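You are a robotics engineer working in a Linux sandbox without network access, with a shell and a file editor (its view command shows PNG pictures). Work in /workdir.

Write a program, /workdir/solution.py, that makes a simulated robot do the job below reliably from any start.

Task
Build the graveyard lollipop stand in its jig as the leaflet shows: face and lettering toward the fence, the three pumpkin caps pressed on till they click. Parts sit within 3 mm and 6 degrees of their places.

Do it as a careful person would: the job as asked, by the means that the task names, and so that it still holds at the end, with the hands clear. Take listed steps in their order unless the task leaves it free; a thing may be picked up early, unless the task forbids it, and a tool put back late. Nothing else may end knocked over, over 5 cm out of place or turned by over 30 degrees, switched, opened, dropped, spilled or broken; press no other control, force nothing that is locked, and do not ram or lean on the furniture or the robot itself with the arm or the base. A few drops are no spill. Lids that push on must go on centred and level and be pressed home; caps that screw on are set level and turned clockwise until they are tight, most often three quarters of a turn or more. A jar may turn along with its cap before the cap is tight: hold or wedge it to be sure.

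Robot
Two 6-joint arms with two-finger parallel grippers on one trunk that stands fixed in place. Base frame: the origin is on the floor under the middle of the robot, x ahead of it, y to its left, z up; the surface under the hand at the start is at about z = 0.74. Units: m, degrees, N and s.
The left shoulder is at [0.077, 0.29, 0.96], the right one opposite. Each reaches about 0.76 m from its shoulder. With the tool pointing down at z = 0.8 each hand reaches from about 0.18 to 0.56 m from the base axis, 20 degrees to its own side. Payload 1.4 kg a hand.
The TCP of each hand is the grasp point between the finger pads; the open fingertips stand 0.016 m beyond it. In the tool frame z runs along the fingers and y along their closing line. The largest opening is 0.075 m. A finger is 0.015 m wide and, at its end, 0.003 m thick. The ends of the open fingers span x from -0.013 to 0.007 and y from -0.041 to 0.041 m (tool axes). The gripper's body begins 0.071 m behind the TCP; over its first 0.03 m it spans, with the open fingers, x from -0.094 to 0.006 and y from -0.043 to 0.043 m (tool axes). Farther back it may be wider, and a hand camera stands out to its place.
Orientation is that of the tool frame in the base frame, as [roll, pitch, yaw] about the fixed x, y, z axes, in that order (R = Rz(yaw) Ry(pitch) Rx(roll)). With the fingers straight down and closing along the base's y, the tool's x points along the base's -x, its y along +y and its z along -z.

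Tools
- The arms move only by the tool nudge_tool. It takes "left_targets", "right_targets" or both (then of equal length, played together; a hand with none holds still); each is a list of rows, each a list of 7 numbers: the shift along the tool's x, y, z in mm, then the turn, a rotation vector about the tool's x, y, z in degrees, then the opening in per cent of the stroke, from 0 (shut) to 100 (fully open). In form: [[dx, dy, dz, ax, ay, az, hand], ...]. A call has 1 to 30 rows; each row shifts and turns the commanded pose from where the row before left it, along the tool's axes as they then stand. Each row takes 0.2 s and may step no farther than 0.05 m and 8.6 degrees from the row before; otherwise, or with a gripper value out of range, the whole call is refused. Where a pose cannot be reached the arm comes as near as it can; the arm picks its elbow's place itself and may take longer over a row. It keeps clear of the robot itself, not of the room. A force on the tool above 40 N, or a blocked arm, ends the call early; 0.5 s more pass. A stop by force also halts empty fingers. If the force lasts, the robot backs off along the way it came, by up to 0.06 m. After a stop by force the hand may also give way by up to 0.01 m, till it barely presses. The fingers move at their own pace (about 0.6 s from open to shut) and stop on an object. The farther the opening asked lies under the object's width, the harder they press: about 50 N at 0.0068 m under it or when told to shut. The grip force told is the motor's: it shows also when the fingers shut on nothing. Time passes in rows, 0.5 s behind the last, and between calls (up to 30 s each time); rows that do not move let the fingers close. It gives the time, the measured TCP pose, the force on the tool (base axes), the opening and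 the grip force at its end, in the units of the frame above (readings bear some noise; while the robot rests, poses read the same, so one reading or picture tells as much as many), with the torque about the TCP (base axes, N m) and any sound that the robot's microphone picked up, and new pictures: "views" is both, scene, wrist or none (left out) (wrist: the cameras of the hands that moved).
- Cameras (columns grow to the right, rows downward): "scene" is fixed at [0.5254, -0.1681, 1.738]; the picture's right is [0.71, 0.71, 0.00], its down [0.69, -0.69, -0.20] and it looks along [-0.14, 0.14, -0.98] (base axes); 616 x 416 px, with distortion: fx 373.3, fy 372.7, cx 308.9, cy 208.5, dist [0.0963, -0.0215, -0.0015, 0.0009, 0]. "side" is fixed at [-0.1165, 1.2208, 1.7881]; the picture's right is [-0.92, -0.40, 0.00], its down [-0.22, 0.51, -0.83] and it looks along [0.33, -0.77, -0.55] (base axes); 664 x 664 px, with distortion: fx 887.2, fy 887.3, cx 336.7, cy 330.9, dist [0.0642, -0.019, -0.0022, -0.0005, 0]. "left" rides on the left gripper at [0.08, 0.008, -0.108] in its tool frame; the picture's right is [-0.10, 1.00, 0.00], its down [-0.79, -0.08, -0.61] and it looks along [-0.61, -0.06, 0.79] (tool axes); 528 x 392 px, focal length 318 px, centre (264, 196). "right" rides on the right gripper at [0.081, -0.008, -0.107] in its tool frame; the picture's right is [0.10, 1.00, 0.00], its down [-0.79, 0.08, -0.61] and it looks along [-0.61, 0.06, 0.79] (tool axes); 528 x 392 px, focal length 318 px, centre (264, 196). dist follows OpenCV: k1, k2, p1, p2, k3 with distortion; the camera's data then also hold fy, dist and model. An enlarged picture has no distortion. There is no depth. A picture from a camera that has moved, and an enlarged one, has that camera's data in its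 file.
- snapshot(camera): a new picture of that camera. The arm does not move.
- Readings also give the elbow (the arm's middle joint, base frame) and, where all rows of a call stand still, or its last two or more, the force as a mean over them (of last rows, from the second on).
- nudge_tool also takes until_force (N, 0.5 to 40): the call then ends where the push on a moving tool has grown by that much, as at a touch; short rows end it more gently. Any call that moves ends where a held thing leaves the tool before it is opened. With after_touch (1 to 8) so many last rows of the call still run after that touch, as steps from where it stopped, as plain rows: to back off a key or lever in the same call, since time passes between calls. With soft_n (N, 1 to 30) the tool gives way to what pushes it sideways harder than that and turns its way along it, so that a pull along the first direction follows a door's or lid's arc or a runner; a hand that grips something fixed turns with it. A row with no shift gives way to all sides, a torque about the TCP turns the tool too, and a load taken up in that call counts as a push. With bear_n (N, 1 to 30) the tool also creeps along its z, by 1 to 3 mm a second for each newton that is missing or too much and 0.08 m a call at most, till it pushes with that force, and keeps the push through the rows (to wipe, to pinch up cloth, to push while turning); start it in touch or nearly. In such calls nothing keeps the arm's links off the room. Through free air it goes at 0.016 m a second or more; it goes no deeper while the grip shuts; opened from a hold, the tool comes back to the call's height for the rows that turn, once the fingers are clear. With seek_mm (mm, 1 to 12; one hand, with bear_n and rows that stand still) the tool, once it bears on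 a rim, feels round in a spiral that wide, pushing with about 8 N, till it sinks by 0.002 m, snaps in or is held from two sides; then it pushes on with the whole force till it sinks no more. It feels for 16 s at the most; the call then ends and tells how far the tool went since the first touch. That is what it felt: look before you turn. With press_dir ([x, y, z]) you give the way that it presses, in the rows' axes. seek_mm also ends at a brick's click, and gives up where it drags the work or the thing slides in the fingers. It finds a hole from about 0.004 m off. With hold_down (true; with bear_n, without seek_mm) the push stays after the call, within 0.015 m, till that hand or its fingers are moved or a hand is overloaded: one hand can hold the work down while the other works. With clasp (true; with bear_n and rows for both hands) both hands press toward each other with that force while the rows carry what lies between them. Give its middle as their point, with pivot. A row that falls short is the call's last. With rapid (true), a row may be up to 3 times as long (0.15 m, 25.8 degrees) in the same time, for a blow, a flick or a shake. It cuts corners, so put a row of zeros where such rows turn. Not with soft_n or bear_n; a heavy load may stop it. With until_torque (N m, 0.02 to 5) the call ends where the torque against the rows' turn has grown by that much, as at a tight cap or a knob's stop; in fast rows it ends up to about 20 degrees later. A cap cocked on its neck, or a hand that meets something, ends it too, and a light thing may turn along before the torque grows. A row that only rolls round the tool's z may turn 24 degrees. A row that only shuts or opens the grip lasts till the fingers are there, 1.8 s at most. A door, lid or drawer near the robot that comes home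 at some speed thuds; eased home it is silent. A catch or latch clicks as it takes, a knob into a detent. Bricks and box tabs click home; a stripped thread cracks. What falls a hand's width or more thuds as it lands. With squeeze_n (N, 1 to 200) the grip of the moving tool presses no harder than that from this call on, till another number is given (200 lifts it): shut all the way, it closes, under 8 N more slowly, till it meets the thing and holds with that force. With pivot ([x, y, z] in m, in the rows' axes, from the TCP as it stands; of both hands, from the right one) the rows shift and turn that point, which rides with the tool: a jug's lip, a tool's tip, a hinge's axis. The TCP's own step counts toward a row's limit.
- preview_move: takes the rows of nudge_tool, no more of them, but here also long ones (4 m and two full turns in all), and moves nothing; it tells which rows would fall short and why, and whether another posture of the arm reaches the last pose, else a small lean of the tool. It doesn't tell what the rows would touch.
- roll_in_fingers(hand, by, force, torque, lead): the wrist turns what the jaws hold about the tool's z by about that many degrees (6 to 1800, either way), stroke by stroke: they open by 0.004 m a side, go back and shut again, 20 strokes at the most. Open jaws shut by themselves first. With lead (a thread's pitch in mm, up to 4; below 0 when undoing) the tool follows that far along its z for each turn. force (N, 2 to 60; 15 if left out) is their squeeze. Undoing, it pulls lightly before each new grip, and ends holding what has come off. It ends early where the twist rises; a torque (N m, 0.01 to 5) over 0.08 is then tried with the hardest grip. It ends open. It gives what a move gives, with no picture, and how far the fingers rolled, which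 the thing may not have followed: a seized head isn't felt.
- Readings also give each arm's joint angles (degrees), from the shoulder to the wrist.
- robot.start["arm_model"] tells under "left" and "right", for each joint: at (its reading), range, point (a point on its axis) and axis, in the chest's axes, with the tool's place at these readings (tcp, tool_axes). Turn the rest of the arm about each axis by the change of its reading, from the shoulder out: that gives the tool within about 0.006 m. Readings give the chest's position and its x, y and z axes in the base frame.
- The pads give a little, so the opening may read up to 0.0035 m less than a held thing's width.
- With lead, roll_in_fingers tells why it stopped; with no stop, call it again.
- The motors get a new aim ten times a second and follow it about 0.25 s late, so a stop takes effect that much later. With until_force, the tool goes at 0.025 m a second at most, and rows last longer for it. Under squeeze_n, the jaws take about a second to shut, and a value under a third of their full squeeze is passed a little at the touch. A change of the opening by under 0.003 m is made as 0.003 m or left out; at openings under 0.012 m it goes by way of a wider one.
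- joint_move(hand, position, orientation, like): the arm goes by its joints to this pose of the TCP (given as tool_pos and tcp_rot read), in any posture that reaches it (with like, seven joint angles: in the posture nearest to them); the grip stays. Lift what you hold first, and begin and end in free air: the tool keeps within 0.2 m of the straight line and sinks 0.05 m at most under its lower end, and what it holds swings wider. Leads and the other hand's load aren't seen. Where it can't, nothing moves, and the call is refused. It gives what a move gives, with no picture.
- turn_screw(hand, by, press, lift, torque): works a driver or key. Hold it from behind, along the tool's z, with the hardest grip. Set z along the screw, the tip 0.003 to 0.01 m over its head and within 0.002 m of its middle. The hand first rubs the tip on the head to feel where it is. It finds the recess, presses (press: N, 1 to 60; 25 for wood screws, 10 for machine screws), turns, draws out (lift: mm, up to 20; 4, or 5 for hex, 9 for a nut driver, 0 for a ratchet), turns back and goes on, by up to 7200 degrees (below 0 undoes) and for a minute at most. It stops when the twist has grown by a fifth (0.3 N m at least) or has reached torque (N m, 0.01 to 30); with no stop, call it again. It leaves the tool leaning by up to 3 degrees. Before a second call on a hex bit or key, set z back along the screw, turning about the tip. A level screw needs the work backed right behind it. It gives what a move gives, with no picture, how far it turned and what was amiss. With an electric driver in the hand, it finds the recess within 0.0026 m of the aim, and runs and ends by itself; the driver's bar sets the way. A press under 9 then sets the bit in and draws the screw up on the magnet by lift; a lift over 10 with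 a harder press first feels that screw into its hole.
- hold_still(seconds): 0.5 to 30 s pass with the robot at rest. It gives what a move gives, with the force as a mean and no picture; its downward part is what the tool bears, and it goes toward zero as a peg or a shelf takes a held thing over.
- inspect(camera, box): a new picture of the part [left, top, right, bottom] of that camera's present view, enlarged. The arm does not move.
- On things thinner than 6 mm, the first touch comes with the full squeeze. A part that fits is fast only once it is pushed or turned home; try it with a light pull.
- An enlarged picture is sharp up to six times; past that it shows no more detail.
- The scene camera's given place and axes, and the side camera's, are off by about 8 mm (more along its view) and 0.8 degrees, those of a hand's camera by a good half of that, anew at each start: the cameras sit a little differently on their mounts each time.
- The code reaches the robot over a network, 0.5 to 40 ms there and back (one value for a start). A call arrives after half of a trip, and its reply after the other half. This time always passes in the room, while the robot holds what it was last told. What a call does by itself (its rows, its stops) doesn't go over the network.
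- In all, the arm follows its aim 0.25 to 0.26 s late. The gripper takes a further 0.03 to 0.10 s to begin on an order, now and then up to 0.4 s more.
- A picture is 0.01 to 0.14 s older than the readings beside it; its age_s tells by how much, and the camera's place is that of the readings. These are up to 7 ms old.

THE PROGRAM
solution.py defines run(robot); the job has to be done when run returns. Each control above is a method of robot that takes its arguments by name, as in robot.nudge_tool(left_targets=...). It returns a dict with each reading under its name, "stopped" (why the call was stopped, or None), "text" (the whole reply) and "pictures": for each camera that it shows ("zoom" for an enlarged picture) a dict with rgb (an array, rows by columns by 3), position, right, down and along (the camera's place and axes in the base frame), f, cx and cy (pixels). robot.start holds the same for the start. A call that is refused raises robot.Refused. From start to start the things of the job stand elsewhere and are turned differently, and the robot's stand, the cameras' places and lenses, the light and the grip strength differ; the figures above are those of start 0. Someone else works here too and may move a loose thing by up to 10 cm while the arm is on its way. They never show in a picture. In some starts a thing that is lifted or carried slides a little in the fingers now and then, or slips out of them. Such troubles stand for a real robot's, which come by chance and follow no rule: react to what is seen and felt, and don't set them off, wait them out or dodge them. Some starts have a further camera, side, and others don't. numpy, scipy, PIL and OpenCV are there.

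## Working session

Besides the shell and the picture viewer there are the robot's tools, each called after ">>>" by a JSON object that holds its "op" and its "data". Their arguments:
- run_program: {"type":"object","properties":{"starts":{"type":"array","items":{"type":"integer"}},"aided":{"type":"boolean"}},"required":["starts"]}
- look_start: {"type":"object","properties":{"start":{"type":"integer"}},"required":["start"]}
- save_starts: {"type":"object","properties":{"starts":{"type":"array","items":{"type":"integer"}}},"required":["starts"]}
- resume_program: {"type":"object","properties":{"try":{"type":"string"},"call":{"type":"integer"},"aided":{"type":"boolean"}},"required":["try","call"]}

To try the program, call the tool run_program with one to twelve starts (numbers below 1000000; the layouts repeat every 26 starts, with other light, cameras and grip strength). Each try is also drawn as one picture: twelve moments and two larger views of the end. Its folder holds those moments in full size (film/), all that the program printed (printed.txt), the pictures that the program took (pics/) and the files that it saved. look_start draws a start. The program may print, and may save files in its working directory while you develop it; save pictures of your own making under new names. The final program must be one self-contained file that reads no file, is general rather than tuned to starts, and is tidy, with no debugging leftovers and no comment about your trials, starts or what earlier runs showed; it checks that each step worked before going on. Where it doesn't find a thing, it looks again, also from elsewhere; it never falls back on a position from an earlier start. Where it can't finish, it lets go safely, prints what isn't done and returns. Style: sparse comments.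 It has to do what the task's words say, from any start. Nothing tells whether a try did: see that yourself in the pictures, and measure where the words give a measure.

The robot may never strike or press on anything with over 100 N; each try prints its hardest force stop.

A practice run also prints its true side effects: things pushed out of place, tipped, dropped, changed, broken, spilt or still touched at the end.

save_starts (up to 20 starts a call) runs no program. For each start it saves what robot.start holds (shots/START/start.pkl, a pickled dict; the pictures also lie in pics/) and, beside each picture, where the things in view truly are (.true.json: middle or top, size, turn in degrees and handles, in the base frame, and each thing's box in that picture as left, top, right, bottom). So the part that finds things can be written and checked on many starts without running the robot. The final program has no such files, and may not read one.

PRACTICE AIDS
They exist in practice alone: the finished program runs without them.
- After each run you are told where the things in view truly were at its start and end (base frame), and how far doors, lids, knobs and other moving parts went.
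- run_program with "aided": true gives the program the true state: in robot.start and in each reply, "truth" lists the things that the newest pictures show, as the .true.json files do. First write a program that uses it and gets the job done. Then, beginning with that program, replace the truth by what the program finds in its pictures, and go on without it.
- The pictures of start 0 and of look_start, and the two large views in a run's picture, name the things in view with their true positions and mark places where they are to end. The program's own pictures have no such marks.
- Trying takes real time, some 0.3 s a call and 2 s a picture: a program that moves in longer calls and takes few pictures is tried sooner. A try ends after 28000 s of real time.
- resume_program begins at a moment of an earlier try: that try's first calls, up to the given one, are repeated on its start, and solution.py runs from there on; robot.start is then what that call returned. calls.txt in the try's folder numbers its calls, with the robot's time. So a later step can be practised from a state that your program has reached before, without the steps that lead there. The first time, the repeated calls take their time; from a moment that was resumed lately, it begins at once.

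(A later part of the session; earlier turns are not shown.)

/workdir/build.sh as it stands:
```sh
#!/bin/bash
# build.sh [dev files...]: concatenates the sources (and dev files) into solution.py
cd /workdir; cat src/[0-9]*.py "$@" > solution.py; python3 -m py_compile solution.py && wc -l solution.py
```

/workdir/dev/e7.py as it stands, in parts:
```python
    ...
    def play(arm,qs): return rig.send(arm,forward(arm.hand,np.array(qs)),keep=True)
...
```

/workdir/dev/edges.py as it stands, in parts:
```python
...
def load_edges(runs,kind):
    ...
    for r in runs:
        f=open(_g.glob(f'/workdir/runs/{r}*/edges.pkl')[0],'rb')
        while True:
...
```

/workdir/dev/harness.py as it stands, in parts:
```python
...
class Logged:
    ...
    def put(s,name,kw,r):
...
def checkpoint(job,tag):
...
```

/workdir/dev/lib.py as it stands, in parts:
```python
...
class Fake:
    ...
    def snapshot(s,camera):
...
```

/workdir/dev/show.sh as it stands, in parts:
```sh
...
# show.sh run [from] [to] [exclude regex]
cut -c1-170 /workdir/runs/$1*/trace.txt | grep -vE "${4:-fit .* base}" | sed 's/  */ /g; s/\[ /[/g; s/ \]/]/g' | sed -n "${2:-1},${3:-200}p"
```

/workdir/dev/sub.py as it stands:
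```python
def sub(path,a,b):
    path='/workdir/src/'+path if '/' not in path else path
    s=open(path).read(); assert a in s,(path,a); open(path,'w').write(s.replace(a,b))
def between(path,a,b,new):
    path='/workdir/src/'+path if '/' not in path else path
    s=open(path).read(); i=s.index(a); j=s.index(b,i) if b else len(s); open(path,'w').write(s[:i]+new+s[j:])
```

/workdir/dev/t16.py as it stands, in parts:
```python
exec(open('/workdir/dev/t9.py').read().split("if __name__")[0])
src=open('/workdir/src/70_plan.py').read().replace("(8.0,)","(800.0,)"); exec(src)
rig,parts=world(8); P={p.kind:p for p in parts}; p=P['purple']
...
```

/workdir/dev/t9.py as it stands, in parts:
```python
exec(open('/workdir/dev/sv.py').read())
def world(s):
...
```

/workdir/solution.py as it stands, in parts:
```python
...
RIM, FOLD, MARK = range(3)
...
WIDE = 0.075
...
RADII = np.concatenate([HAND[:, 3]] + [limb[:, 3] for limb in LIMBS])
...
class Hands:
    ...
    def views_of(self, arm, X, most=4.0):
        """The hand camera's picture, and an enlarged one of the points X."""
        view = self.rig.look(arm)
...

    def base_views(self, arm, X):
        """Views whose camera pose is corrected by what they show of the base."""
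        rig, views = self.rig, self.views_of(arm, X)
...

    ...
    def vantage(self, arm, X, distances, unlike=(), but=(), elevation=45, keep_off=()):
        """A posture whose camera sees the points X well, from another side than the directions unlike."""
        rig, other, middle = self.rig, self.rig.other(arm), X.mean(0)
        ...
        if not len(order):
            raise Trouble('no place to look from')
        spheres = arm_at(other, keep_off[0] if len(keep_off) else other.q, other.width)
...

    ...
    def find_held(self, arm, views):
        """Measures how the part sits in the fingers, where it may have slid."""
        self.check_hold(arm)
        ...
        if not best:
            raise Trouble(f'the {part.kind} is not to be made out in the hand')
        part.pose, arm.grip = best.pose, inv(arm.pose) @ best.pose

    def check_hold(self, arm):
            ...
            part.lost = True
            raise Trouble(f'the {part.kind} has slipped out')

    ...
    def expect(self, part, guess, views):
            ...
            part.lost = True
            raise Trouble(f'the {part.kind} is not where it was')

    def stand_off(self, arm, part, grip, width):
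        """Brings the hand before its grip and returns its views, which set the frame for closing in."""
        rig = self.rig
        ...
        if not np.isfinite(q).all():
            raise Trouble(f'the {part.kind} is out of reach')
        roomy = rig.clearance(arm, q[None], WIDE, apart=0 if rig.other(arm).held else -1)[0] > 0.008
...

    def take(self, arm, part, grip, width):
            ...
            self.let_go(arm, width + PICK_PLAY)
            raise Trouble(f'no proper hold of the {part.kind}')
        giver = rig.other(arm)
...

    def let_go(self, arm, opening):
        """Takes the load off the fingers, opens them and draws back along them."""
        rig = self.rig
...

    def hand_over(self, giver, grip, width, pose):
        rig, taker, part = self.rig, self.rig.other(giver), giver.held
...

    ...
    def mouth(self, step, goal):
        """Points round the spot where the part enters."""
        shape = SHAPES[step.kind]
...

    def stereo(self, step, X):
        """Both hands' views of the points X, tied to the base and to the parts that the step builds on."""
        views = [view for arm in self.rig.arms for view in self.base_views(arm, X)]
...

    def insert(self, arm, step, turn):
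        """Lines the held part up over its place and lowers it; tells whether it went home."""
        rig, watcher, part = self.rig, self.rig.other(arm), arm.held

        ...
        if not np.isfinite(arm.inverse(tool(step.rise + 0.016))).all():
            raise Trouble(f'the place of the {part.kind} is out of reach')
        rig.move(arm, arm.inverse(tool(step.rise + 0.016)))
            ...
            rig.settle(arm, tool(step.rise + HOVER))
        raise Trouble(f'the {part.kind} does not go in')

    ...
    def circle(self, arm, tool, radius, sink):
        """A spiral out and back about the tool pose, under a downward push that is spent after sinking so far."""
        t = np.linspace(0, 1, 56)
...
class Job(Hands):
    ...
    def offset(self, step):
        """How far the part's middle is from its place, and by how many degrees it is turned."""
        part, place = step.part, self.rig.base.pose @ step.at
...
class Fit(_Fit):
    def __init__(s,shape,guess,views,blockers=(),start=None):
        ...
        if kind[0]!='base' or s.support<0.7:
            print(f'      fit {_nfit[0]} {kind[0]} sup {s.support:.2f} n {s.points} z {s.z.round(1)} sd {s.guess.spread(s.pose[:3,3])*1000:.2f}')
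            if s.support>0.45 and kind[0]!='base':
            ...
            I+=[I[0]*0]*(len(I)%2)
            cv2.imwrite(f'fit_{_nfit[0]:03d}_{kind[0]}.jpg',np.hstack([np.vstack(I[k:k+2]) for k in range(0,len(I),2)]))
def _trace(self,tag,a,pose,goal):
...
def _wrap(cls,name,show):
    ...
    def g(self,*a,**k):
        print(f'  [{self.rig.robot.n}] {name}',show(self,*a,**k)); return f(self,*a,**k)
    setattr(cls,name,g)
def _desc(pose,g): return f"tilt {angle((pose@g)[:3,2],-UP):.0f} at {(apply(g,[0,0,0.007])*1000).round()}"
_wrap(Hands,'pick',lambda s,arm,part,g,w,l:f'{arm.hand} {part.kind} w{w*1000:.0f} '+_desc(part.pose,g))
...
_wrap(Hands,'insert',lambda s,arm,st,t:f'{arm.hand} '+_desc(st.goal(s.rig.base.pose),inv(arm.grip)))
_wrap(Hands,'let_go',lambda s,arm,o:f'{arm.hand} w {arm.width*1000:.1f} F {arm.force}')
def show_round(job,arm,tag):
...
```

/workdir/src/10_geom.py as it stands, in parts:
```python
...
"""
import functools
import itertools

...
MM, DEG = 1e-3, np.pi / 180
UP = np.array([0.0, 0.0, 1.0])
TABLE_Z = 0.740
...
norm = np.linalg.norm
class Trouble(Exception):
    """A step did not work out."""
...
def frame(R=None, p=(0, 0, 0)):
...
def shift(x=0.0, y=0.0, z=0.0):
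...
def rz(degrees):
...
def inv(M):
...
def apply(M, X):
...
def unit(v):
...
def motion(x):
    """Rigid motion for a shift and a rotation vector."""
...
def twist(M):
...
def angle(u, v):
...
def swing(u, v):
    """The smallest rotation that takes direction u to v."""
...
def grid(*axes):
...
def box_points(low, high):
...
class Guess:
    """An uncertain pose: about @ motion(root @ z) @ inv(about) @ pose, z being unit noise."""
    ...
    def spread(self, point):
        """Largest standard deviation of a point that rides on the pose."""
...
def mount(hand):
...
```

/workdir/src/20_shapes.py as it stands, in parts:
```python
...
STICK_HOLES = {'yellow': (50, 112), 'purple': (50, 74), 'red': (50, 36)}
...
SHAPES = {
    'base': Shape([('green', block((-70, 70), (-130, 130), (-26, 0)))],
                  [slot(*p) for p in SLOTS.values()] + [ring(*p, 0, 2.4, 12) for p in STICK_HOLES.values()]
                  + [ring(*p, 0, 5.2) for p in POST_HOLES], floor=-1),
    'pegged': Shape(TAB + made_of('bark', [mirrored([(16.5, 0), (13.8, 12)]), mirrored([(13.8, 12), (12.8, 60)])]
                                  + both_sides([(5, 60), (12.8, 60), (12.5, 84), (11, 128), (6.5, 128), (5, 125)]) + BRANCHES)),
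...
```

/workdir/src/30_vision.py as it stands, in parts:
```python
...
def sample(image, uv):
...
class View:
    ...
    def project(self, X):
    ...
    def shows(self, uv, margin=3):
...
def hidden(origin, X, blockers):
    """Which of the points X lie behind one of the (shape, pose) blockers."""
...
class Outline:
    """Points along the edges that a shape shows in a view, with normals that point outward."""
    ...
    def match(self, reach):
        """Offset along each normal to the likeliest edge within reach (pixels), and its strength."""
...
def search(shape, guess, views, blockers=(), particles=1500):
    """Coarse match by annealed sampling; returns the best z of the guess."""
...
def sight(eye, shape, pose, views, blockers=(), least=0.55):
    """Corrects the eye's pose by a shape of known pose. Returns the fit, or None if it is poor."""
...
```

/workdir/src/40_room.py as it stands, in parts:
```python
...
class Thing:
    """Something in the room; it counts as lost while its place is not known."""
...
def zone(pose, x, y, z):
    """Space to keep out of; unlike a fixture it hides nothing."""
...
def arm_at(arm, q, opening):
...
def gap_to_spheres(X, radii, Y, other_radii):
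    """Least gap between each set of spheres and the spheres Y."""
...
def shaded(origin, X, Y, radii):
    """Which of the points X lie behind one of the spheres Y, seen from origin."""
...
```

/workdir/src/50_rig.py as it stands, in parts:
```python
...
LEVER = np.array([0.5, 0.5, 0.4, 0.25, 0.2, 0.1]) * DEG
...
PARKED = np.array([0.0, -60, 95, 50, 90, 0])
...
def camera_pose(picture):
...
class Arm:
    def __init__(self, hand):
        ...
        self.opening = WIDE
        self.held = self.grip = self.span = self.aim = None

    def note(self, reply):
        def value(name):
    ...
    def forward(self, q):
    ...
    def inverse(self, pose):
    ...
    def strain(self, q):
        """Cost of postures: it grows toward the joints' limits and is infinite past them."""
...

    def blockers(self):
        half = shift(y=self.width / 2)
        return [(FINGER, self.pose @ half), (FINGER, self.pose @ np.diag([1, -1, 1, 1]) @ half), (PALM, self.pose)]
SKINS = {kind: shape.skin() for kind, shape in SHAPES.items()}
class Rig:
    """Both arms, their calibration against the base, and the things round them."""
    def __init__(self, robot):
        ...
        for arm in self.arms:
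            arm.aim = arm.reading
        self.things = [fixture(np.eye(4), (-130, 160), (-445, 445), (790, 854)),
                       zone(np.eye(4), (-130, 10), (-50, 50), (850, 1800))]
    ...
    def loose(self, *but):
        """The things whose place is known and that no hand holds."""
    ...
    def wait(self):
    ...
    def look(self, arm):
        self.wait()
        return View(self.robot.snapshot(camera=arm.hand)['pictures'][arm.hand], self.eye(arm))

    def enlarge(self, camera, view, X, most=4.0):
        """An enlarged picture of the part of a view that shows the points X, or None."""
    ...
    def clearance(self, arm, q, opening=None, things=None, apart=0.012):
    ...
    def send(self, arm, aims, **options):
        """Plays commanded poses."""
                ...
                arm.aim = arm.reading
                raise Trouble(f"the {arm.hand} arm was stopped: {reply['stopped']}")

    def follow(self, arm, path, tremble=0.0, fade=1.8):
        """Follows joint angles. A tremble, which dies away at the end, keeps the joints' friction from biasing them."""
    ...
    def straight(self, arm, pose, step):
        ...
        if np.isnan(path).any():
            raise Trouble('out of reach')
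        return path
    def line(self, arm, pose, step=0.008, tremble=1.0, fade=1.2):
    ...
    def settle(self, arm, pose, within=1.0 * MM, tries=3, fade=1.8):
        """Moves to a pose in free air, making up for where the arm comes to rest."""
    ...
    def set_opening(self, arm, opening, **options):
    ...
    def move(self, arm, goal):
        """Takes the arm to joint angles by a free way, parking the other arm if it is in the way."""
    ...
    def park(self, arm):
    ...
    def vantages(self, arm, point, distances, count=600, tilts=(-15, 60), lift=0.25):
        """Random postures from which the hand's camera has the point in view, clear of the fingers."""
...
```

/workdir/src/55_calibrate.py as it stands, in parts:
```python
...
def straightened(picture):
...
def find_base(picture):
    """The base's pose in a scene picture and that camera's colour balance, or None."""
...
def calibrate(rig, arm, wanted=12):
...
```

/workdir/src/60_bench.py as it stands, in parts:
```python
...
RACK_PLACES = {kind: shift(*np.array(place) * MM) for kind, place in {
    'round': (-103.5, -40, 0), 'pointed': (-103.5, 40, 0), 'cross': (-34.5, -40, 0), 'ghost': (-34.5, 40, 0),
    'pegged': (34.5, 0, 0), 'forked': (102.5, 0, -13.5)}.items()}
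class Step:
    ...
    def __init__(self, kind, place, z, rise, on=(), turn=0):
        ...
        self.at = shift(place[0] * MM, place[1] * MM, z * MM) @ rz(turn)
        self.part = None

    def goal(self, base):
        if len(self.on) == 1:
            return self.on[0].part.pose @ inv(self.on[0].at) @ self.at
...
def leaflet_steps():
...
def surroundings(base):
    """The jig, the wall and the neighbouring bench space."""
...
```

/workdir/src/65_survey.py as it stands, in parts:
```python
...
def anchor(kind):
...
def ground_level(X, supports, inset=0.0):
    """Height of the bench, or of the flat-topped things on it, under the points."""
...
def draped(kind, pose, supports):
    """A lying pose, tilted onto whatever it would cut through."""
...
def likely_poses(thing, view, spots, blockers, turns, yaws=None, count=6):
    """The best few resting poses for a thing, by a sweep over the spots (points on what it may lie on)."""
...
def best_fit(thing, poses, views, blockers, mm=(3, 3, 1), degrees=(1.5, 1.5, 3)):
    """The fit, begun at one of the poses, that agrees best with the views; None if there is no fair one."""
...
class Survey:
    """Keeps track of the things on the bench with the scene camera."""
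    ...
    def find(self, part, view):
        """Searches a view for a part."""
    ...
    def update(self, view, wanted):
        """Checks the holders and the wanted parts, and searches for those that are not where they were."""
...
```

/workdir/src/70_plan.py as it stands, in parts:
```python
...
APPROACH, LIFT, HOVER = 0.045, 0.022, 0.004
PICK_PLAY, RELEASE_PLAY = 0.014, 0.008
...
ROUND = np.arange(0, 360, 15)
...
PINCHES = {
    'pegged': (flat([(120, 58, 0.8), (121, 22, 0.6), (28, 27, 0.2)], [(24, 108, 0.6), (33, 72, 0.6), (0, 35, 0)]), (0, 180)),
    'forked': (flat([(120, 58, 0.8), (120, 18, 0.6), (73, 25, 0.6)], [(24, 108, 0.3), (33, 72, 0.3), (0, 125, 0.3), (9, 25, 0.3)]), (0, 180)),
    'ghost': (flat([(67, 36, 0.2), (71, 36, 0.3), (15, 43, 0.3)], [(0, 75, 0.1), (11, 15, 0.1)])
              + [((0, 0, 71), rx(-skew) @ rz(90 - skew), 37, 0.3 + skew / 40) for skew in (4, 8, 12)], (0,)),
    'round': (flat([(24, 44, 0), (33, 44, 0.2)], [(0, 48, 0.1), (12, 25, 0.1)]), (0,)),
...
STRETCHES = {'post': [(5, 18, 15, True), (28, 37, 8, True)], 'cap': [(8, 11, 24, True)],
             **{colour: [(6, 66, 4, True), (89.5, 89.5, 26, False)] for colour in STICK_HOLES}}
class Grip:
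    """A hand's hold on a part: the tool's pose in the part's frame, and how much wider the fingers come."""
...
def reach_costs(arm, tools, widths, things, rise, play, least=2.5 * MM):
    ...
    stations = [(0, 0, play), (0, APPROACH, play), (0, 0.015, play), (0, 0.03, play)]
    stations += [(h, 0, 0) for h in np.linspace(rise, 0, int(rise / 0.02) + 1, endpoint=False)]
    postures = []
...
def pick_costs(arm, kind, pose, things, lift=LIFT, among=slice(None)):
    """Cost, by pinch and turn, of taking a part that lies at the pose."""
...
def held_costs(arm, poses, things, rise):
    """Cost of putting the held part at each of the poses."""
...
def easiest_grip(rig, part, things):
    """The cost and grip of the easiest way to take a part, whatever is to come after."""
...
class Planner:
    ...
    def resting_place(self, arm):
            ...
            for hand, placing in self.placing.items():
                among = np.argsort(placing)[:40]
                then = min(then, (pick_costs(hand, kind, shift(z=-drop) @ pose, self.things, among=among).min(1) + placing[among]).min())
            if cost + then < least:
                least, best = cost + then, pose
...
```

```bash
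cd /workdir && cat > src/80_job.py <<'EOF'
# ---------------------------------------------------------------- handling

SQUEEZE = 40
LETTERING = {'round': (26, 50), 'pointed': (26, 50), 'cross': (43, 55), 'ghost': (55, 81)}


def surround(part, pad=0.012):
    return apply(part.pose, box_points(part.shape.low - pad, part.shape.high + pad))


def skin_of(part):
    return apply(part.pose, SKINS[part.kind][::4])


def faces_back(part, views, blockers):
    """Whether the views show the part's lettering, or its blank side, the other way round than its pose has it."""
    y, z = np.meshgrid(np.arange(-15, 15, 0.5), np.arange(*LETTERING[part.kind], 0.5))
    most, wrong = 300, False
    for view in views:
        origin = view.eye.pose[:3, 3]
        side = np.sign(apply(inv(part.pose), origin)[0])
        X = apply(part.pose, np.stack([4.5 * side + 0 * y, y, z], -1) * MM)
        uv = view.project(X)
        area = cv2.contourArea(uv[[0, 0, -1, -1], [0, -1, -1, 0]].astype(np.float32))
        covered = hidden(origin, X[::4, ::4].reshape(-1, 3), [*blockers, *view.eye.blockers]).mean()
        if area > most and view.shows(uv).all() and covered < 0.05:
            strokes = cv2.morphologyEx(sample(view.logs, uv).mean(2), cv2.MORPH_BLACKHAT, np.ones((17, 17), np.uint8))
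            most, wrong = area, (np.percentile(strokes, 92) > 0.22) != (side < 0)
            print('      strokes', part.kind, side, round(area), np.percentile(strokes, 92))  # dev
    return wrong


class Hands:
    """Looking at parts, and taking, passing, setting down and inserting them."""

    def __init__(self, rig, survey):
        self.rig, self.survey = rig, survey

    # Seeing

    def views_of(self, arm, X):
        """The hand camera's picture, and an enlarged one of the points X."""
        view = self.rig.look(arm)
        close = self.rig.enlarge(arm.hand, view, X)
        return [view, close] if close else [view]

    def base_views(self, arm, X):
        """Views whose camera pose is corrected by what they show of the base."""
        rig, views = self.rig, self.views_of(arm, X)
        sight(views[0].eye, rig.base.shape, rig.base.pose, views, rig.blockers(rig.base))
        return views

    def vantage(self, arm, X, distances, unlike=(), but=(), elevation=45, keep_off=()):
        """A posture whose camera sees the points X well, from another side than the directions unlike."""
        rig, other, middle = self.rig, self.rig.other(arm), X.mean(0)
        q = np.vstack([rig.vantages(arm, middle, span, count, (-25, 75))
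                       for span, count in ((distances, 2500), ((distances[1], 0.5), 800))])
        lenses = (arm.forward(q) @ arm.lens)[:, :3, 3]
        rays = unit(lenses - middle)
        cost = (arm.strain(q) + ((angle(rays, UP) - 90 + elevation) / 30) ** 2 + 7 * norm(lenses - middle, axis=1)
                + 0.7 * norm((q - arm.q) * LEVER, axis=1))
        for ray in unlike:
            cost += 3 * (rays @ unit(ray)) ** 4
        free = []
        for batch in np.array_split(np.argsort(cost), len(q) // 200 + 1):
            batch = batch[rig.clearance(arm, q[batch], WIDE, apart=0.015) > 0.015]
            for posture in keep_off:
                batch = batch[gap_to_spheres(*arm.spheres(q[batch], WIDE), *other.spheres(posture)) > 0.02]
            free += list(batch)
            if len(free) > 100:
                break
        if not free:
            raise Trouble('no place to look from')
        spheres = arm_at(other, keep_off[0] if len(keep_off) else other.q, other.width)
        blockers = rig.blockers(*but)
        return q[min(free[:150], key=lambda k: cost[k] + 6 * (shaded(lenses[k], X, spheres, RADII)
                                                             | hidden(lenses[k], X, blockers)).mean())]

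    def watch(self, arm, *where, **how):
        self.rig.set_opening(arm, WIDE)
        self.rig.move(arm, self.vantage(arm, *where, **how))

    def nearer_arm(self, point):
        return min(self.rig.arms, key=lambda arm: norm(point - mount(arm.hand)))

    def fit(self, part, guess, views, least=0.5):
        """Sets a resting part's pose from the views if they show it."""
        fit = Fit(part.shape, guess, views, self.rig.blockers(part))
        if fit.support < least or fit.points < 25:
            return None
        part.put(fit.pose)
        return fit

    def expect(self, part, guess, views, least=0.5):
        if not self.fit(part, guess, views, least):
            part.lost = True
            raise Trouble(f'the {part.kind} is not where it was')

    def resting(self, part, mm, turn):
        return Guess(part.pose, (mm, mm, 2.0), (2, 2, turn), frame(None, apply(part.pose, part.shape.middle)))

    def seated(self, part):
        return Guess(part.pose, (1, 1, 1), (3, 3, 1.5), part.pose)

    def examine(self, part, in_place=False):
        """Looks at a resting part from two sides and settles how it lies. Returns the views."""
        rig, kind, skin = self.rig, part.kind, skin_of(part)
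        arm, at = self.nearer_arm(skin.mean(0)), apply(part.pose, anchor(kind))
        views, rays, poses, blockers = [], [], [part.pose], rig.blockers(part)
        for elevation in (58, 40):
            self.watch(arm, skin, (0.2, 0.3), rays, [part], elevation)
            views += self.views_of(arm, surround(part, 0.02))
            rays.append(views[-1].eye.pose[:3, 3] - skin.mean(0))
        if not (part.racked or in_place):
            x, y = grid(*[np.arange(-0.02, 0.0201, 0.002)] * 2)
            supports = self.survey.supports()
            spots = at + np.c_[x, y, 0 * x]
            spots[:, 2] = part.pose[2, 3] if kind == 'rail' and not part.handled else ground_level(spots, supports)
            found = likely_poses(part, views[0], spots, blockers, LOOKS[kind][2], count=4)
            poses += [draped(kind, pose, supports) for pose in found]
        fit = best_fit(part, poses, views, blockers, (4, 4, 2), (4, 4, 4))
        if not fit:
            part.lost = True
            self.survey.phantoms.append((kind, at))
            raise Trouble(f'the {kind} is not where it seemed to be')
        part.put(fit.pose)
        if kind in LETTERING and faces_back(part, views, blockers):
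            part.put(part.pose @ rz(180))
        return views

    def find_held(self, arm, views):
        """Measures how the part sits in the fingers, where it may have slid."""
        self.check_hold(arm)
        part, pose, best = arm.held, arm.held.pose, None
        for mm, degrees, particles in ((1.5, 2.5, 1500), (5, 8, 1500), (10, 20, 3000), (12, 45, 8000)):
            guess = Guess(pose, (mm, 1.5, mm), (2 + degrees / 4, degrees, 2 + degrees / 4), arm.pose)
            blockers = self.rig.blockers(part)
            fit = Fit(part.shape, guess, views, blockers, search(part.shape, guess, views, blockers, particles))
            if fit.points >= 25 and fit.support > (best.support + 0.04 if best else 0.45):
                best = fit
            if best and best.support > 0.76 - degrees / 100:
                break
        if not best:
            raise Trouble(f'the {part.kind} is not to be made out in the hand')
        part.pose, arm.grip = best.pose, inv(arm.pose) @ best.pose

    def check_hold(self, arm):
        if arm.width < max(min(0.4 * arm.span, arm.span - 0.0035), 0.0008):
            part, arm.held = arm.held, None
            part.lost = True
            raise Trouble(f'the {part.kind} has slipped out')

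    # Taking and letting go

    def pick(self, part, grip, views, lift=LIFT):
        """Takes a part that has been examined in the views."""
        close = self.stand_off(part, grip)
        self.expect(part, self.resting(part, 3, 2), close, 0.4)
        self.expect(part, self.resting(part, 2, 2), views + close)
        self.take(part, grip)
        if lift:
            self.rig.line(grip.arm, shift(z=lift) @ grip.arm.pose, 0.005)
            self.check_hold(grip.arm)

    def stand_off(self, part, grip):
        """Brings the hand before its grip and returns its views, which set the frame for closing in."""
        rig, arm = self.rig, grip.arm
        q = arm.inverse(part.pose @ grip.pose @ shift(z=-APPROACH))
        if not np.isfinite(q).all():
            raise Trouble(f'the {part.kind} is out of reach')
        roomy = rig.clearance(arm, q[None], WIDE, apart=0 if rig.other(arm).held else -1)[0] > 0.008
        rig.set_opening(arm, WIDE if roomy else grip.width + grip.play)
        rig.move(arm, q)
        views = self.views_of(arm, surround(part, 0.006))
        views[0].eye.guess = Guess(views[0].eye.pose)
        return views

    def take(self, part, grip):
        rig, arm, tool = self.rig, grip.arm, part.pose @ grip.pose
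        rig.set_opening(arm, grip.width + grip.play)
        rig.settle(arm, tool @ shift(z=-APPROACH), 3 * MM, 1)
        rig.settle(arm, tool @ shift(z=-0.02), 1.0 * MM, 2)
        rig.settle(arm, tool, 0.8 * MM, 2, fade=1.2)
        off = twist(inv(tool) @ arm.pose) * (1, 0, 1, 0, 1, 0)
        rig.set_opening(arm, 0, squeeze_n=SQUEEZE)
        rig.wait()
        self.trace('shut', off[:3], arm.pose, tool, arm)
        askew = grip.settled is not grip.pose
        if not max(grip.width - 0.0045, 0.001) < arm.width < grip.width + (0.009 if askew else 0.003):
            self.let_go(arm, grip.width + grip.play)
            raise Trouble(f'no proper hold of the {part.kind}')
        giver = rig.other(arm)
        arm.held, arm.grip, arm.span = part, inv(grip.settled @ motion(off)), grip.width
        part.racked, part.handled = False, True
        if giver.held:
            giver.held = None
            self.let_go(giver, giver.span + RELEASE_PLAY)
        part.put(arm.pose @ arm.grip)

    def let_go(self, arm, opening):
        """Takes the load off the fingers, opens them and draws back along them."""
        rig = self.rig
        rig.line(arm, arm.pose)
        tool, arm.held = arm.pose, None
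        rig.set_opening(arm, opening + 0.002)
        rig.settle(arm, tool, 1.5 * MM, 1, fade=1.0)
        rig.line(arm, tool @ shift(z=-APPROACH), 0.006)

    def show(self, arm, pose):
        """Holds the part before the other hand's camera and measures the grip. Returns the views."""
        part, watcher = arm.held, self.rig.other(arm)
        self.rig.move(arm, arm.inverse(pose))
        self.check_hold(arm)
        skin = skin_of(part)
        self.watch(watcher, skin, (0.18, 0.26), [(arm.pose @ arm.lens)[:3, 3] - skin.mean(0)], [part], 35)
        views = self.views_of(arm, surround(part)) + self.views_of(watcher, surround(part))
        self.find_held(arm, views)
        return views

    def present(self, arm, planner):
        """Shows the part in an easy pose that is near the hand's own."""
        poses = planner.easy[arm]
        poses = poses[np.argsort(norm(twist(inv(arm.pose) @ poses) * (3, 3, 3, 1, 1, 1), axis=1))[:40]]
        room = self.rig.clearance(arm, arm.inverse(poses), apart=-1)
        self.show(arm, poses[np.minimum(room, 0.02).argmax()])

    def hand_over(self, grip, pose):
        """Passes the part into the grip, unless it has slid too far for that. Returns the arm that holds it."""
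        giver = self.rig.other(grip.arm)
        part, before = giver.held, giver.grip
        views = self.show(giver, pose)
        if hands_gap(giver.hold(), grip) < 0 or norm(twist(inv(before) @ giver.grip)[3:]) > 8 * DEG:
            return giver
        before = giver.grip
        close = self.stand_off(part, grip)
        self.find_held(giver, close)
        if norm(twist(inv(before) @ giver.grip) * (1, 1, 1, 0.04, 0.04, 0.04)) > 0.006:
            return giver
        self.find_held(giver, views + close)
        self.take(part, grip)
        return grip.arm

    def set_down(self, arm, planner):
        """Puts the held part on a free piece of the bench."""
        rig, part = self.rig, arm.held
        pose = planner.resting_place(arm)
        if pose is None:
            raise Trouble(f'nowhere to put the {part.kind} down')
        tool = pose @ inv(arm.grip)
        rig.move(arm, arm.inverse(shift(z=LIFT) @ tool))
        self.check_hold(arm)
        rig.settle(arm, shift(z=0.004) @ tool)
        rig.line(arm, shift(z=-0.003) @ tool, 0.0015, fade=0.6)
        self.trace('down', 0, part.pose, pose, arm)
        self.let_go(arm, arm.span + RELEASE_PLAY)
        part.put(shift(z=TABLE_Z - apply(pose, np.vstack(part.shape.corners))[:, 2].min()) @ pose)

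    # Inserting

    def mouth(self, step, goal):
        """Points round the spot where the part enters."""
        shape = SHAPES[step.kind]
        half = np.array([0.008, 0.112 if step.kind == 'rail' else min(shape.high[1], 0.016)])
        z = step.rise + shape.low[2]
        return apply(goal, box_points((*-half, z + 0.001), (*half, z + 0.02)))

    def stereo(self, step, X):
        """Both hands' views of the points X, tied to the base and to the parts that the step builds on."""
        views = [view for arm in self.rig.arms for view in self.base_views(arm, X)]
        for under in step.on:
            fit = self.fit(under.part, self.seated(under.part), views)
            if fit and len(step.on) == 1:
                for eye, pose in fit.eyes.items():
                    eye.guess = Guess(pose, 0.3, 0.03)
        return views

    def attend(self, arm, step, goal):
        """Sets the other hand to watch the spot where the held part enters, out of this arm's way."""
        tools = goal @ shift(z=np.array([step.rise + HOVER, step.rise / 2, 0])) @ inv(arm.grip)
        keep_off = arm.inverse(np.concatenate([tools, tools[-1:] @ shift(z=-APPROACH)]))
        if np.isnan(keep_off[:3]).any():
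            raise Trouble(f'the place of the {step.kind} is out of reach')
        X, skin = self.mouth(step, goal), SKINS[step.kind]
        foot = apply(goal @ shift(z=step.rise + HOVER), skin[skin[:, 2] < skin[:, 2].min() + 0.016][::3])
        unlike = (tools[0] @ arm.lens)[:3, 3] - X.mean(0)
        self.watch(self.rig.other(arm), np.vstack([X, foot]), (0.18, 0.32), [unlike], [arm.held], 40,
                   keep_off[np.isfinite(keep_off).all(1)])

    def insert(self, arm, step, turn):
        """Lines the held part up over its place and lowers it; tells whether it went home."""
        rig, part = self.rig, arm.held

        def goal():
            return step.goal(rig.base.pose) @ turn

        def tool(height):
            return goal() @ shift(z=height) @ inv(arm.grip)

        q = arm.inverse(np.array([tool(step.rise + height) for height in (0.016, 0.008)]))
        if np.isnan(q).any(1).all():
            raise Trouble(f'the place of the {part.kind} is out of reach')
        rig.move(arm, q[np.isnan(q).any(1).argmin()])
        self.check_hold(arm)
        self.attend(arm, step, goal())
        X = self.mouth(step, goal())
        tip = np.array([0, 0, part.shape.low[2]])
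        for radius in (1.5, 2.5, 3.5, 4.5):
            for _ in range(5):
                before = arm.grip
                self.find_held(arm, self.stereo(step, X))
                slid = norm(twist(inv(before) @ arm.grip) * (1, 1, 1, 0.04, 0.04, 0.04)) > 0.003
                if slid and np.isinf(held_costs(arm, goal()[None], rig.loose(), step.rise + HOVER)[0]):
                    return False
                off = apply(inv(goal()) @ part.pose, tip) - tip
                self.trace('hover', off, part.pose, goal(), arm)
                if norm(off[:2]) < 1.4 * MM and off[2] < step.rise + 2 * HOVER:
                    break
                rig.settle(arm, tool(step.rise + HOVER), 0.4 * MM)
            if self.lower(arm, step, goal(), radius * MM):
                return True
            rig.line(arm, tool(step.rise + HOVER), 0.004)
            rig.settle(arm, tool(step.rise + HOVER))
        raise Trouble(f'the {part.kind} does not go in')

    def trace(self, *what):
        pass

    def lower(self, arm, step, goal, radius):
        """Lowers the held part along the goal's axis, circling where it catches; tells whether it is down."""
        rig, part = self.rig, arm.held

        def height():
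            return (inv(goal) @ part.pose)[2, 3]

        def tool(level):
            return goal @ shift(z=level) @ inv(arm.grip)

        catches = 0
        rig.clicked = False
        while catches < 3:
            before = height()
            level = max(before - 0.009, -0.005)
            rig.line(arm, tool(level), 0.0015, fade=0.4)
            self.trace('lower', level, part.pose, goal, arm)
            if height() < (0.005 if step.kind == 'cap' else 0.0015):
                break
            if height() > before - 0.002:
                caught = height()
                self.circle(arm, tool(caught), radius, 0.007 + 0.003 * catches)
                self.trace('circle', caught, part.pose, goal, arm)
                catches += 1 if height() < caught - 0.002 else 2
        if step.kind == 'cap' and height() < step.rise - 0.002:
            self.press_home(arm, step)
            return True
        if height() > 0.004:
            return False
        self.push(arm, 4)
        self.trace('pushed', 0, part.pose, goal, arm)
        return height() < 0.003

    def circle(self, arm, tool, radius, sink):
        """A spiral out and back about the tool pose, under a downward push that is spent after sinking so far."""
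        t = np.linspace(0, 1, 56)
        r, a = radius * np.interp(t, (0, 0.8, 1), (0.2, 1, 0)), t * 14 * np.pi
        path = arm.inverse(shift(r * np.cos(a), r * np.sin(a)) @ tool)
        if np.isnan(path).any():
            raise Trouble('out of reach')
        lean = arm.lean(-UP, apply(arm.held.pose, (0, 0, arm.held.shape.low[2])))
        lean *= sink / (arm.pose[2, 3] - arm.forward(arm.q + lean)[2, 3])
        self.rig.follow(arm, path + lean * np.interp(t, (0, 0.05, 0.9, 1), (0.3, 1, 1, 0.3))[:, None], 1.0, 0.4)

    def push(self, arm, force):
        """Pushes the held part straight down and eases off again."""
        q = arm.q
        lean = arm.lean(-force * UP, arm.held.pose[:3, 3])
        rows = int(force / 3) + 2
        with contextlib.suppress(Trouble):
            self.rig.follow(arm, q + lean * np.linspace(0, 1, rows + 1)[1:, None], 0.7, 0.4)
        self.trace('push', force, arm.pose, arm.pose, arm)
        self.rig.follow(arm, np.linspace(arm.commanded, q, rows // 2 + 2)[1:], 0.7, 0.8)

    def press_home(self, arm, step):
        for force in (10, 17, 23, 29, 34):
            if not self.rig.clicked:
                self.push(arm, force)
        step.clicked |= self.rig.clicked

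    def plumb(self, arm, step):
        """Stands a lollipop upright in its hole, where it has play."""
        rig, part = self.rig, arm.held
        ball = anchor(part.kind)
        for _ in range(4):
            self.find_held(arm, self.stereo(step, surround(part, 0.004)))
            off = (apply(part.pose, ball) - apply(step.goal(rig.base.pose), ball)) * (1, 1, 0)
            self.trace('plumb', off, part.pose, step.goal(rig.base.pose), arm)
            if norm(off) < 0.5 * MM:
                break
            upright = frame(None, apply(part.pose, ball) - off) @ swing(part.pose[:3, 2], UP) @ frame(None, -apply(part.pose, ball))
            rig.line(arm, upright @ arm.pose, 0.001)
        rig.send(arm, np.array([arm.aim] * 4), squeeze_n=3)


EOF
cat > src/90_run.py <<'EOF'
# --------------------------------------------------------------------- job

class Job(Hands):
    """Works through the leaflet, checking each step and taking it up again where it fails."""

    def __init__(self, rig, survey, steps):
        super().__init__(rig, survey)
        self.steps = steps
        self.spurned = []

    def holder(self):
        return next((arm for arm in self.rig.arms if arm.held), None)

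    def unused(self):
        return [part for part in self.survey.parts if not any(step.done and step.part is part for step in self.steps)]

    def refresh(self):
        """Clears the view and checks where the loose parts are."""
        for arm in self.rig.arms:
            self.rig.park(arm)
        self.survey.update(self.survey.view(), self.unused())

    def seek(self, part):
        """Goes over the bench with the hand cameras for a part that the scene camera does not show."""
        spots = self.survey.spots((-0.29, 0.2), (-0.33, 0.35), 0.15)
        for spot in sorted(spots, key=lambda spot: spot[0] if part.pose is None else norm(spot - part.pose[:3, 3])):
            arm = self.nearer_arm(spot)
            with contextlib.suppress(Trouble):
                self.watch(arm, spot + box_points((-0.06, -0.06, 0), (0.06, 0.06, 0.02)), (0.26, 0.34), elevation=65)
                self.survey.find(part, self.rig.look(arm))
            if not part.lost:
                return
        self.survey.phantoms.clear()
        raise Trouble(f'the {part.kind} is nowhere to be seen')

    def recover(self):
        """Frees the hands after a mishap; a part that is still held stays in its hand."""
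        rig = self.rig
        rig.wait()
        for arm in rig.arms:
            with contextlib.suppress(Trouble):
                if arm.held:
                    self.check_hold(arm)
            with contextlib.suppress(Trouble):
                if arm.held and arm.held.kind == 'cap' and rig.clicked:
                    self.let_go(arm, arm.span + RELEASE_PLAY)
                elif not arm.held and not arm.opening:
                    self.let_go(arm, arm.width + RELEASE_PLAY)
                elif arm.stopped:
                    rig.line(arm, shift(z=0.025) @ arm.pose if arm.held else arm.pose @ shift(z=-0.03))
            arm.stopped = False

    def attempt(self, task, step, tries):
        """Repeats a task until it reports success; tells whether it did."""
        self.spurned = []
        for _ in range(tries):
            try:
                if task(step):
                    return True
            except Trouble as trouble:
                print(f'{step.kind}: {trouble}')
                self.recover()
        return False

    # Bringing parts within easy reach

    def rough_grip(self, part):
        cost, grip = easiest_grip(self.rig, part, self.rig.loose(part))
        grip = (cost > 2.4 or self.spurned) and stretched_grip(self.rig, part) or np.isfinite(cost) and grip
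        if not grip:
            raise Trouble(f'no way to take the {part.kind}')
        return grip

    def shut_in(self, part):
        """Whether the parts that come before this one would leave no good way to take it."""
        base = self.rig.base.pose
        if part.lost or apply(inv(base) @ part.pose, part.shape.middle)[0] < 0:
            return False
        last = max(k for k, step in enumerate(self.steps) if step.kind == part.kind)
        built = [Thing(step.kind, base @ step.at) for step in self.steps[:last] if not step.done]
        return easiest_grip(self.rig, part, self.rig.loose(part) + built)[0] > 2.8

    def bring_forward(self, step):
        """Moves a part of the step's kind, if one would be shut in, to the front of the bench."""
        arm = self.holder()
        if not arm:
            self.refresh()
            parts = [part for part in self.unused() if part.kind == step.kind]
            for part in parts:
                if part.lost and part.handled:
                    self.seek(part)
            part = next(filter(self.shut_in, parts), None)
            if not part:
                return True
            views = self.examine(part)
            grip = self.rough_grip(part)
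            self.spurned.append(grip)
            self.pick(part, grip, views)
            self.spurned, arm = [], grip.arm
        planner = Planner(self.rig, arm.held, step)
        self.present(arm, planner)
        self.set_down(arm, planner)
        return False

    # Building

    def offset(self, step):
        """How far the part's middle is from its place, and by how many degrees it is turned."""
        part, place, turns = step.part, self.rig.base.pose @ step.at, PINCHES[step.kind][1]
        turned = (angle(part.pose[:3, 2], UP) if turns is ROUND
                  else norm(twist(inv(place @ rz(turns)) @ part.pose)[:, 3:], axis=1).min() / DEG)
        return norm(apply(part.pose, part.shape.middle) - apply(place, part.shape.middle)), turned

    def sits(self, step):
        distance, turned = self.offset(step)
        self.trace('result', distance, step.part.pose, self.rig.base.pose @ step.at, self.rig.arms[0])
        return (distance < (4.6 if step.kind in STICK_HOLES else 2.6) * MM and turned < 5.8
                and (step.kind != 'cap' or step.clicked))

    def check(self, step):
        part = step.part
        self.expect(part, self.seated(part), self.stereo(step, surround(part, 0.006)))
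        return self.sits(step)

    def choose(self, step):
        """Gives the step the handiest part of its kind."""
        parts = [part for part in self.unused() if part.kind == step.kind]
        found = [part for part in parts if not part.lost]
        if len(found) > 1:
            found.sort(key=lambda part: Planner(self.rig, part, step).pick()[0])
        step.part = (found or parts)[0]

    def may_relay(self, step):
        return step.kind not in RACK_PLACES and step.relays < 2

    def fetch(self, step, views):
        """Takes the step's part from the bench."""
        part = step.part
        planner = Planner(self.rig, part, step)
        cost, grip = planner.pick(spurned=self.spurned)
        rough = not grip or cost > 6.5 and self.may_relay(step)
        grip = self.rough_grip(part) if rough else grip
        self.spurned.append(grip)
        self.pick(part, grip, views)
        self.spurned = []
        if rough:
            self.present(grip.arm, planner)

    def reseat(self, step, views):
        """Grips a part that is nearly in its place and presses it down; if that did not help before, draws it out."""
        rig, part = self.rig, step.part
        draw = step.reseats % 2 == 1 and not step.clicked
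        step.reseats += 1
        lift = step.rise + 2 * HOVER if draw else 0.0
        grip = Planner(rig, part, step).pick(lift, self.spurned, passing=False)[1]
        if not grip:
            raise Trouble(f'no way to get at the {part.kind}')
        self.spurned.append(grip)
        self.pick(part, grip, views, lift)
        if not draw:
            goals = step.goal(rig.base.pose) @ rz(PINCHES[step.kind][1])
            goal = goals[norm(twist(inv(goals) @ part.pose), axis=1).argmin()]
            self.attend(grip.arm, step, goal)
            self.lower(grip.arm, step, goal, 1.5 * MM)
            self.release(grip.arm, step)

    def release(self, arm, step):
        if step.kind in STICK_HOLES:
            self.plumb(arm, step)
        self.let_go(arm, arm.span + RELEASE_PLAY)
        self.rig.clicked = False

    def place(self, arm, step):
        """Puts the held part in, passing it between the hands as far as needed; or sets it down for a new grip."""
        for _ in range(8):
            planner = Planner(self.rig, step.part, step)
            cost, turn = planner.direct(arm)
            way = planner.onward(arm.hold(), cost)
            if (way[0] if way else cost) > (5.2 if self.may_relay(step) else 50):
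                break
            if way:
                arm = self.hand_over(*way[1:])
            elif self.insert(arm, step, turn):
                self.release(arm, step)
                return True
        step.relays += 1
        self.set_down(arm, planner)
        return False

    def build(self, step):
        """One go at a step; tells whether its part now sits in place."""
        if not self.holder():
            self.refresh()
            if not step.part:
                self.choose(step)
            if step.part.lost:
                self.seek(step.part)
            views = self.examine(step.part, self.offset(step)[0] < 0.008)
            if self.sits(step):
                return True
            distance, turned = self.offset(step)
            if distance < step.rise + HOVER and turned < 15:
                self.reseat(step, views)
                if not self.holder():
                    return self.check(step)
            else:
                self.fetch(step, views)
        return self.place(self.holder(), step) and self.check(step)

    def review(self):
        """Looks the finished parts over again; returns the steps whose parts no longer sit in place."""
        rig, steps = self.rig, [step for step in self.steps if step.done]
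        X = np.vstack([skin_of(step.part)[::3] for step in steps])
        views, rays = {}, []
        for arm in rig.arms:
            self.watch(arm, X, (0.27, 0.34), rays, [step.part for step in steps], 50)
            rays.append((arm.pose @ arm.lens)[:3, 3] - X.mean(0))
        for arm in rig.arms:
            views[arm] = self.base_views(arm, X)[0]
        amiss = []
        for step in steps:
            part = step.part
            close = [rig.enlarge(arm.hand, view, surround(part, 0.008)) or view for arm, view in views.items()]
            if not (self.fit(part, self.seated(part), close) and self.sits(step)):
                amiss.append(step)
        return amiss

    def confirm(self, step):
        self.examine(step.part, True)
        return self.sits(step)

    def work(self):
        for step in {step.kind: step for step in self.steps if step.kind in STRETCHES}.values():
            if any(self.shut_in(part) for part in self.unused() if part.kind == step.kind):
                self.attempt(self.bring_forward, step, 10)
                self.empty_hands()
        for step in self.steps:
            self.begin(step)
            step.done = self.attempt(self.build, step, 14)
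            if not step.done:
                return
        for step in self.review():
            step.done = self.attempt(self.confirm, step, 1)
            if not step.done and not any(step in later.on for later in self.steps):
                step.done = self.attempt(self.build, step, 5)
                self.empty_hands()

    def begin(self, step):
        pass

    def empty_hands(self):
        """Puts down whatever is still held."""
        for _ in range(3):
            arm = self.holder()
            if arm:
                try:
                    self.set_down(arm, Planner(self.rig, arm.held, next(s for s in self.steps if s.kind == arm.held.kind)))
                except Trouble:
                    self.recover()


def prepare(robot, steps):
    """Finds the base, calibrates the arms against it and surveys the bench."""
    rig = Rig(robot)
    unseen = [zone(np.eye(4), (170, 1000), (-700, 700), (700, 890))]
    rig.things += unseen
    for pause in (0, 20, 40, -20):
        for arm in rig.arms:
            rig.move(arm, PARKED - (pause, 0, 0, 0, 0, 0))
        picture = straightened(robot.snapshot(camera='scene')['pictures']['scene'])
        found = find_base(picture)
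        if found:
            break
    else:
        raise Trouble('the base is not to be seen')
    base, balance = found
    rig.things.remove(unseen[0])
    rig.first_base, rig.base = base, Thing('base', base)
    unseen = [zone(base, (130, 500), (-400, 700), (0, 400)), zone(base, (-500, 500), (-500, -400), (0, 900)),
              zone(base, (-330, 500), (-500, 700), (-30, 45)), zone(base, (-250, 150), (-500, -140), (-30, 130))]
    rig.things += [rig.base, *unseen]
    for arm in rig.arms:
        calibrate(rig, arm)
        rig.park(arm)
    rig.things = [thing for thing in rig.things if thing not in unseen] + surroundings(rig.base.pose)
    camera = rig.base.pose @ inv(base) @ camera_pose(picture)
    job = Job(rig, Survey(rig, [Thing(step.kind) for step in steps], camera, balance), steps)
    job.refresh()
    return job


def run(robot):
    steps = leaflet_steps()
    try:
        job = prepare(robot, steps)
        try:
            job.work()
        finally:
            job.empty_hands()
            for arm in job.rig.arms:
                job.rig.park(arm)
    except Trouble as trouble:
        print(trouble)
    left = [step.kind for step in steps if not step.done]
    print('Not done: ' + ', '.join(left) if left else 'The stand is built.')
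EOF
python3 - <<'EOF'
import sys; sys.path.insert(0,'dev')
from sub import *
sub('10_geom.py','import functools\n','import contextlib\nimport functools\n')
sub('60_bench.py',"        self.part = None\n","        self.part = None\n        self.done = self.clicked = False\n        self.relays = self.reseats = 0\n")
sub('50_rig.py',"        self.held = self.grip = self.span = self.aim = None\n","        self.held = self.grip = self.span = self.aim = None\n        self.stopped = False\n")
sub('50_rig.py',"                arm.aim = arm.reading\n                raise Trouble(f\"the","                arm.aim, arm.stopped = arm.reading, True\n                raise Trouble(f\"the")
sub('50_rig.py',"    def blockers(self):\n        half","    def hold(self):\n        return Grip(self, inv(self.grip), self.span)\n\n    def blockers(self):\n        half")
sub('70_plan.py',"among = np.argsort(placing)[:40]","among = np.argsort(placing)[:np.isfinite(placing).sum()]\n                among = among[::len(among) // 70 + 1]")
sub('70_plan.py',"(pick_costs(hand, kind, shift(z=-drop) @ pose, self.things, among=among).min(1) + placing[among]).min())","(pick_costs(hand, kind, shift(z=-drop) @ pose, self.things, among=among).min(1) + placing[among])\n                           .min(initial=np.inf))")
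sub('70_plan.py',"for h in np.linspace(rise, 0, int(rise / 0.02) + 1, endpoint=False)]","for h in np.linspace(rise, 0, int(rise / 0.02) + 1, endpoint=False)]")
EOF
cat > dev/trace.py <<'EOF'
import builtins as _b, pickle as _pk, time as _tm
_log=open('trace.txt','w'); _said=[0]
def print(*a,**k):
    _b.print(*a,file=_log,flush=True)
    t=str(a[0])
    if not t.startswith(' ') and (_said[0]<8 or t[:5] in ('calls','Trace','Not d','The s') or 'Error' in t): _said[0]+=1; _b.print(*a)
def mmdeg(M): return twist(M)*np.repeat([1000,57.3],3)
_Fit=Fit; _nfit=[0]; _quiet=[0]
def overlay(view,shape,pose,blockers):
    im=np.ascontiguousarray((255*(view.raw[:,:,::-1]/255)**0.7).astype(np.uint8))
    o=Outline(shape,pose,view,blockers,200)
    for uv,k in zip(o.uv,o.kind): cv2.circle(im,(int((uv[0]-.5)*16),int((uv[1]-.5)*16)),10,[(255,255,0),(255,0,255),(0,255,255)][k],-1,cv2.LINE_AA,4)
    return cv2.resize(im,(528,392))
class Fit(_Fit):
    def __init__(s,shape,guess,views,blockers=(),start=None):
        _Fit.__init__(s,shape,guess,views,blockers,start)
        if _quiet[0]: return
        _nfit[0]+=1
        kind=[k for k,v in SHAPES.items() if v is shape]+['?']
        if kind[0]!='base' or s.support<0.7:
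            print(f'      fit {_nfit[0]} {kind[0]} sup {s.support:.2f} n {s.points} z {s.z.round(1)} sd {s.guess.spread(s.pose[:3,3])*1000:.2f}')
            if s.support>0.45 and kind[0]!='base':
              with open('edges.pkl','ab') as f:
                for v in views:
                    pose=v.eye.pose@inv(s.eyes[v.eye])@s.pose; o=Outline(shape,pose,v,blockers,300)
                    if len(o) and v.f>600:
                        off,st=o.match(12); L=inv(pose)@v.eye.pose; ray=np.c_[(o.uv+off[:,None]*o.normal-v.centre)/v.f,np.ones(len(o))]@L[:3,:3].T
                        inn=sample(v.logs,(o.uv+(off-5*np.where(o.kind==MARK,-1,1))[:,None]*o.normal)[None])[0]
                        _pk.dump((kind[0],_nfit[0],o.X,o.kind,o.material,L[:3,3],unit(ray),st,inn,s.guess.spread(s.pose[:3,3])),f)
            I=[overlay(v,shape,v.eye.pose@inv(s.eyes[v.eye])@s.pose,blockers) for v in views[-6:]]
            I+=[I[0]*0]*(len(I)%2)
            cv2.imwrite(f'fit_{_nfit[0]:03d}_{kind[0]}.jpg',np.hstack([np.vstack(I[k:k+2]) for k in range(0,len(I),2)]),[cv2.IMWRITE_JPEG_QUALITY,80])
def _trace(self,tag,a,pose,goal,arm):
    print(f'    {tag}',np.round(np.array(a)*(1 if tag=='push' else 1000),1),mmdeg(inv(goal)@pose).round(1) if tag!='push' else (arm.pose[:3,3]*1000).round(1),'F',arm.force,'w',round(arm.width*1000,1),'CLICK' if self.rig.clicked else '')
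Hands.trace=_trace
Survey.trace=lambda s,p,f: print('    find',p.kind,f and (round(f.merit,2),(apply(inv(s.rig.base.pose)@f.pose,anchor(p.kind))*1000).round(),round(angle(f.pose[:3,2],UP))))
def _wrap(cls,name,show):
    f=getattr(cls,name)
    def g(self,*a,**k):
        print(f'  [{self.rig.robot.n}] {name}',show(self,*a,**k)); return f(self,*a,**k)
    setattr(cls,name,g)
def _desc(pose,g): return f"tilt {angle((pose@g)[:3,2],-UP):.0f} at {(apply(g,[0,0,0.007])*1000).round()}"
_wrap(Hands,'pick',lambda s,part,g,*a:f'{g.arm.hand} {part.kind} w{g.width*1000:.0f} play {g.play*1000:.0f} '+_desc(part.pose,g.pose))
_wrap(Hands,'hand_over',lambda s,g,p:f'to {g.arm.hand} w{g.width*1000:.0f} '+_desc(np.eye(4),g.pose)+f' gap {hands_gap(s.rig.other(g.arm).hold(),g)*1000:.1f}')
_wrap(Hands,'insert',lambda s,arm,st,t:f'{arm.hand} '+_desc(st.goal(s.rig.base.pose),inv(arm.grip)))
_wrap(Hands,'let_go',lambda s,arm,o:f'{arm.hand} w {arm.width*1000:.1f} F {arm.force}')
_wrap(Hands,'examine',lambda s,p,*a:f'{p.kind} {(apply(inv(s.rig.base.pose)@p.pose,anchor(p.kind))*1000).round()} tilt {angle(p.pose[:3,2],UP):.0f}')
for _n in ('set_down','present'): _wrap(Hands,_n,lambda s,arm,p:arm.hand)
for _n in ('seek','reseat','review','recover'): _wrap(Job,_n,lambda s,*a:'')
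_upd=Survey.update
def _update(s,view,wanted):
    _quiet[0]=1; _upd(s,view,wanted); _quiet[0]=0
    im=np.ascontiguousarray(view.raw[:,:,::-1])
    for t in s.rig.loose():
        if t.kind in SHAPES:
            for uv in Outline(t.shape,t.pose,view,s.rig.blockers(t),60).uv: cv2.circle(im,(int(uv[0]),int(uv[1])),1,(255,255,0),-1)
    cv2.imwrite(f'survey_{s.rig.robot.n:04d}.jpg',im,[cv2.IMWRITE_JPEG_QUALITY,80])
    print(f'  [{s.rig.robot.n}] survey lost:',[t.kind for t in s.rig.things if t.lost])
Survey.update=_update
def _begin(s,step):
    k=s.steps.index(step); print(' STEP',k,step.kind); checkpoint(s,k)
Job.begin=_begin
_work=Job.work
def _w(s): checkpoint(s,'w'); _work(s)
Job.work=_w
EOF
sed -i 's/        for step in self.steps:\n            self.begin/XX/' src/90_run.py
python3 - <<'EOF'
import sys; sys.path.insert(0,'/workdir/dev')
from sub import *
sub('90_run.py',"""        for step in self.steps:
            self.begin(step)
""","""        for step in [step for step in self.steps if not step.done]:
            self.begin(step)
""")
EOF
./build.sh dev/trace.py dev/harness.py
```

```text
2566 solution.py
```

```bash
cd /workdir && wc -l src/*.py | tail -13
```

```text
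   218 src/10_geom.py
   157 src/20_shapes.py
   302 src/30_vision.py
    97 src/40_room.py
   356 src/50_rig.py
    69 src/55_calibrate.py
    45 src/60_bench.py
   212 src/65_survey.py
   301 src/70_plan.py
   402 src/80_job.py
   305 src/90_run.py
  2464 total
```

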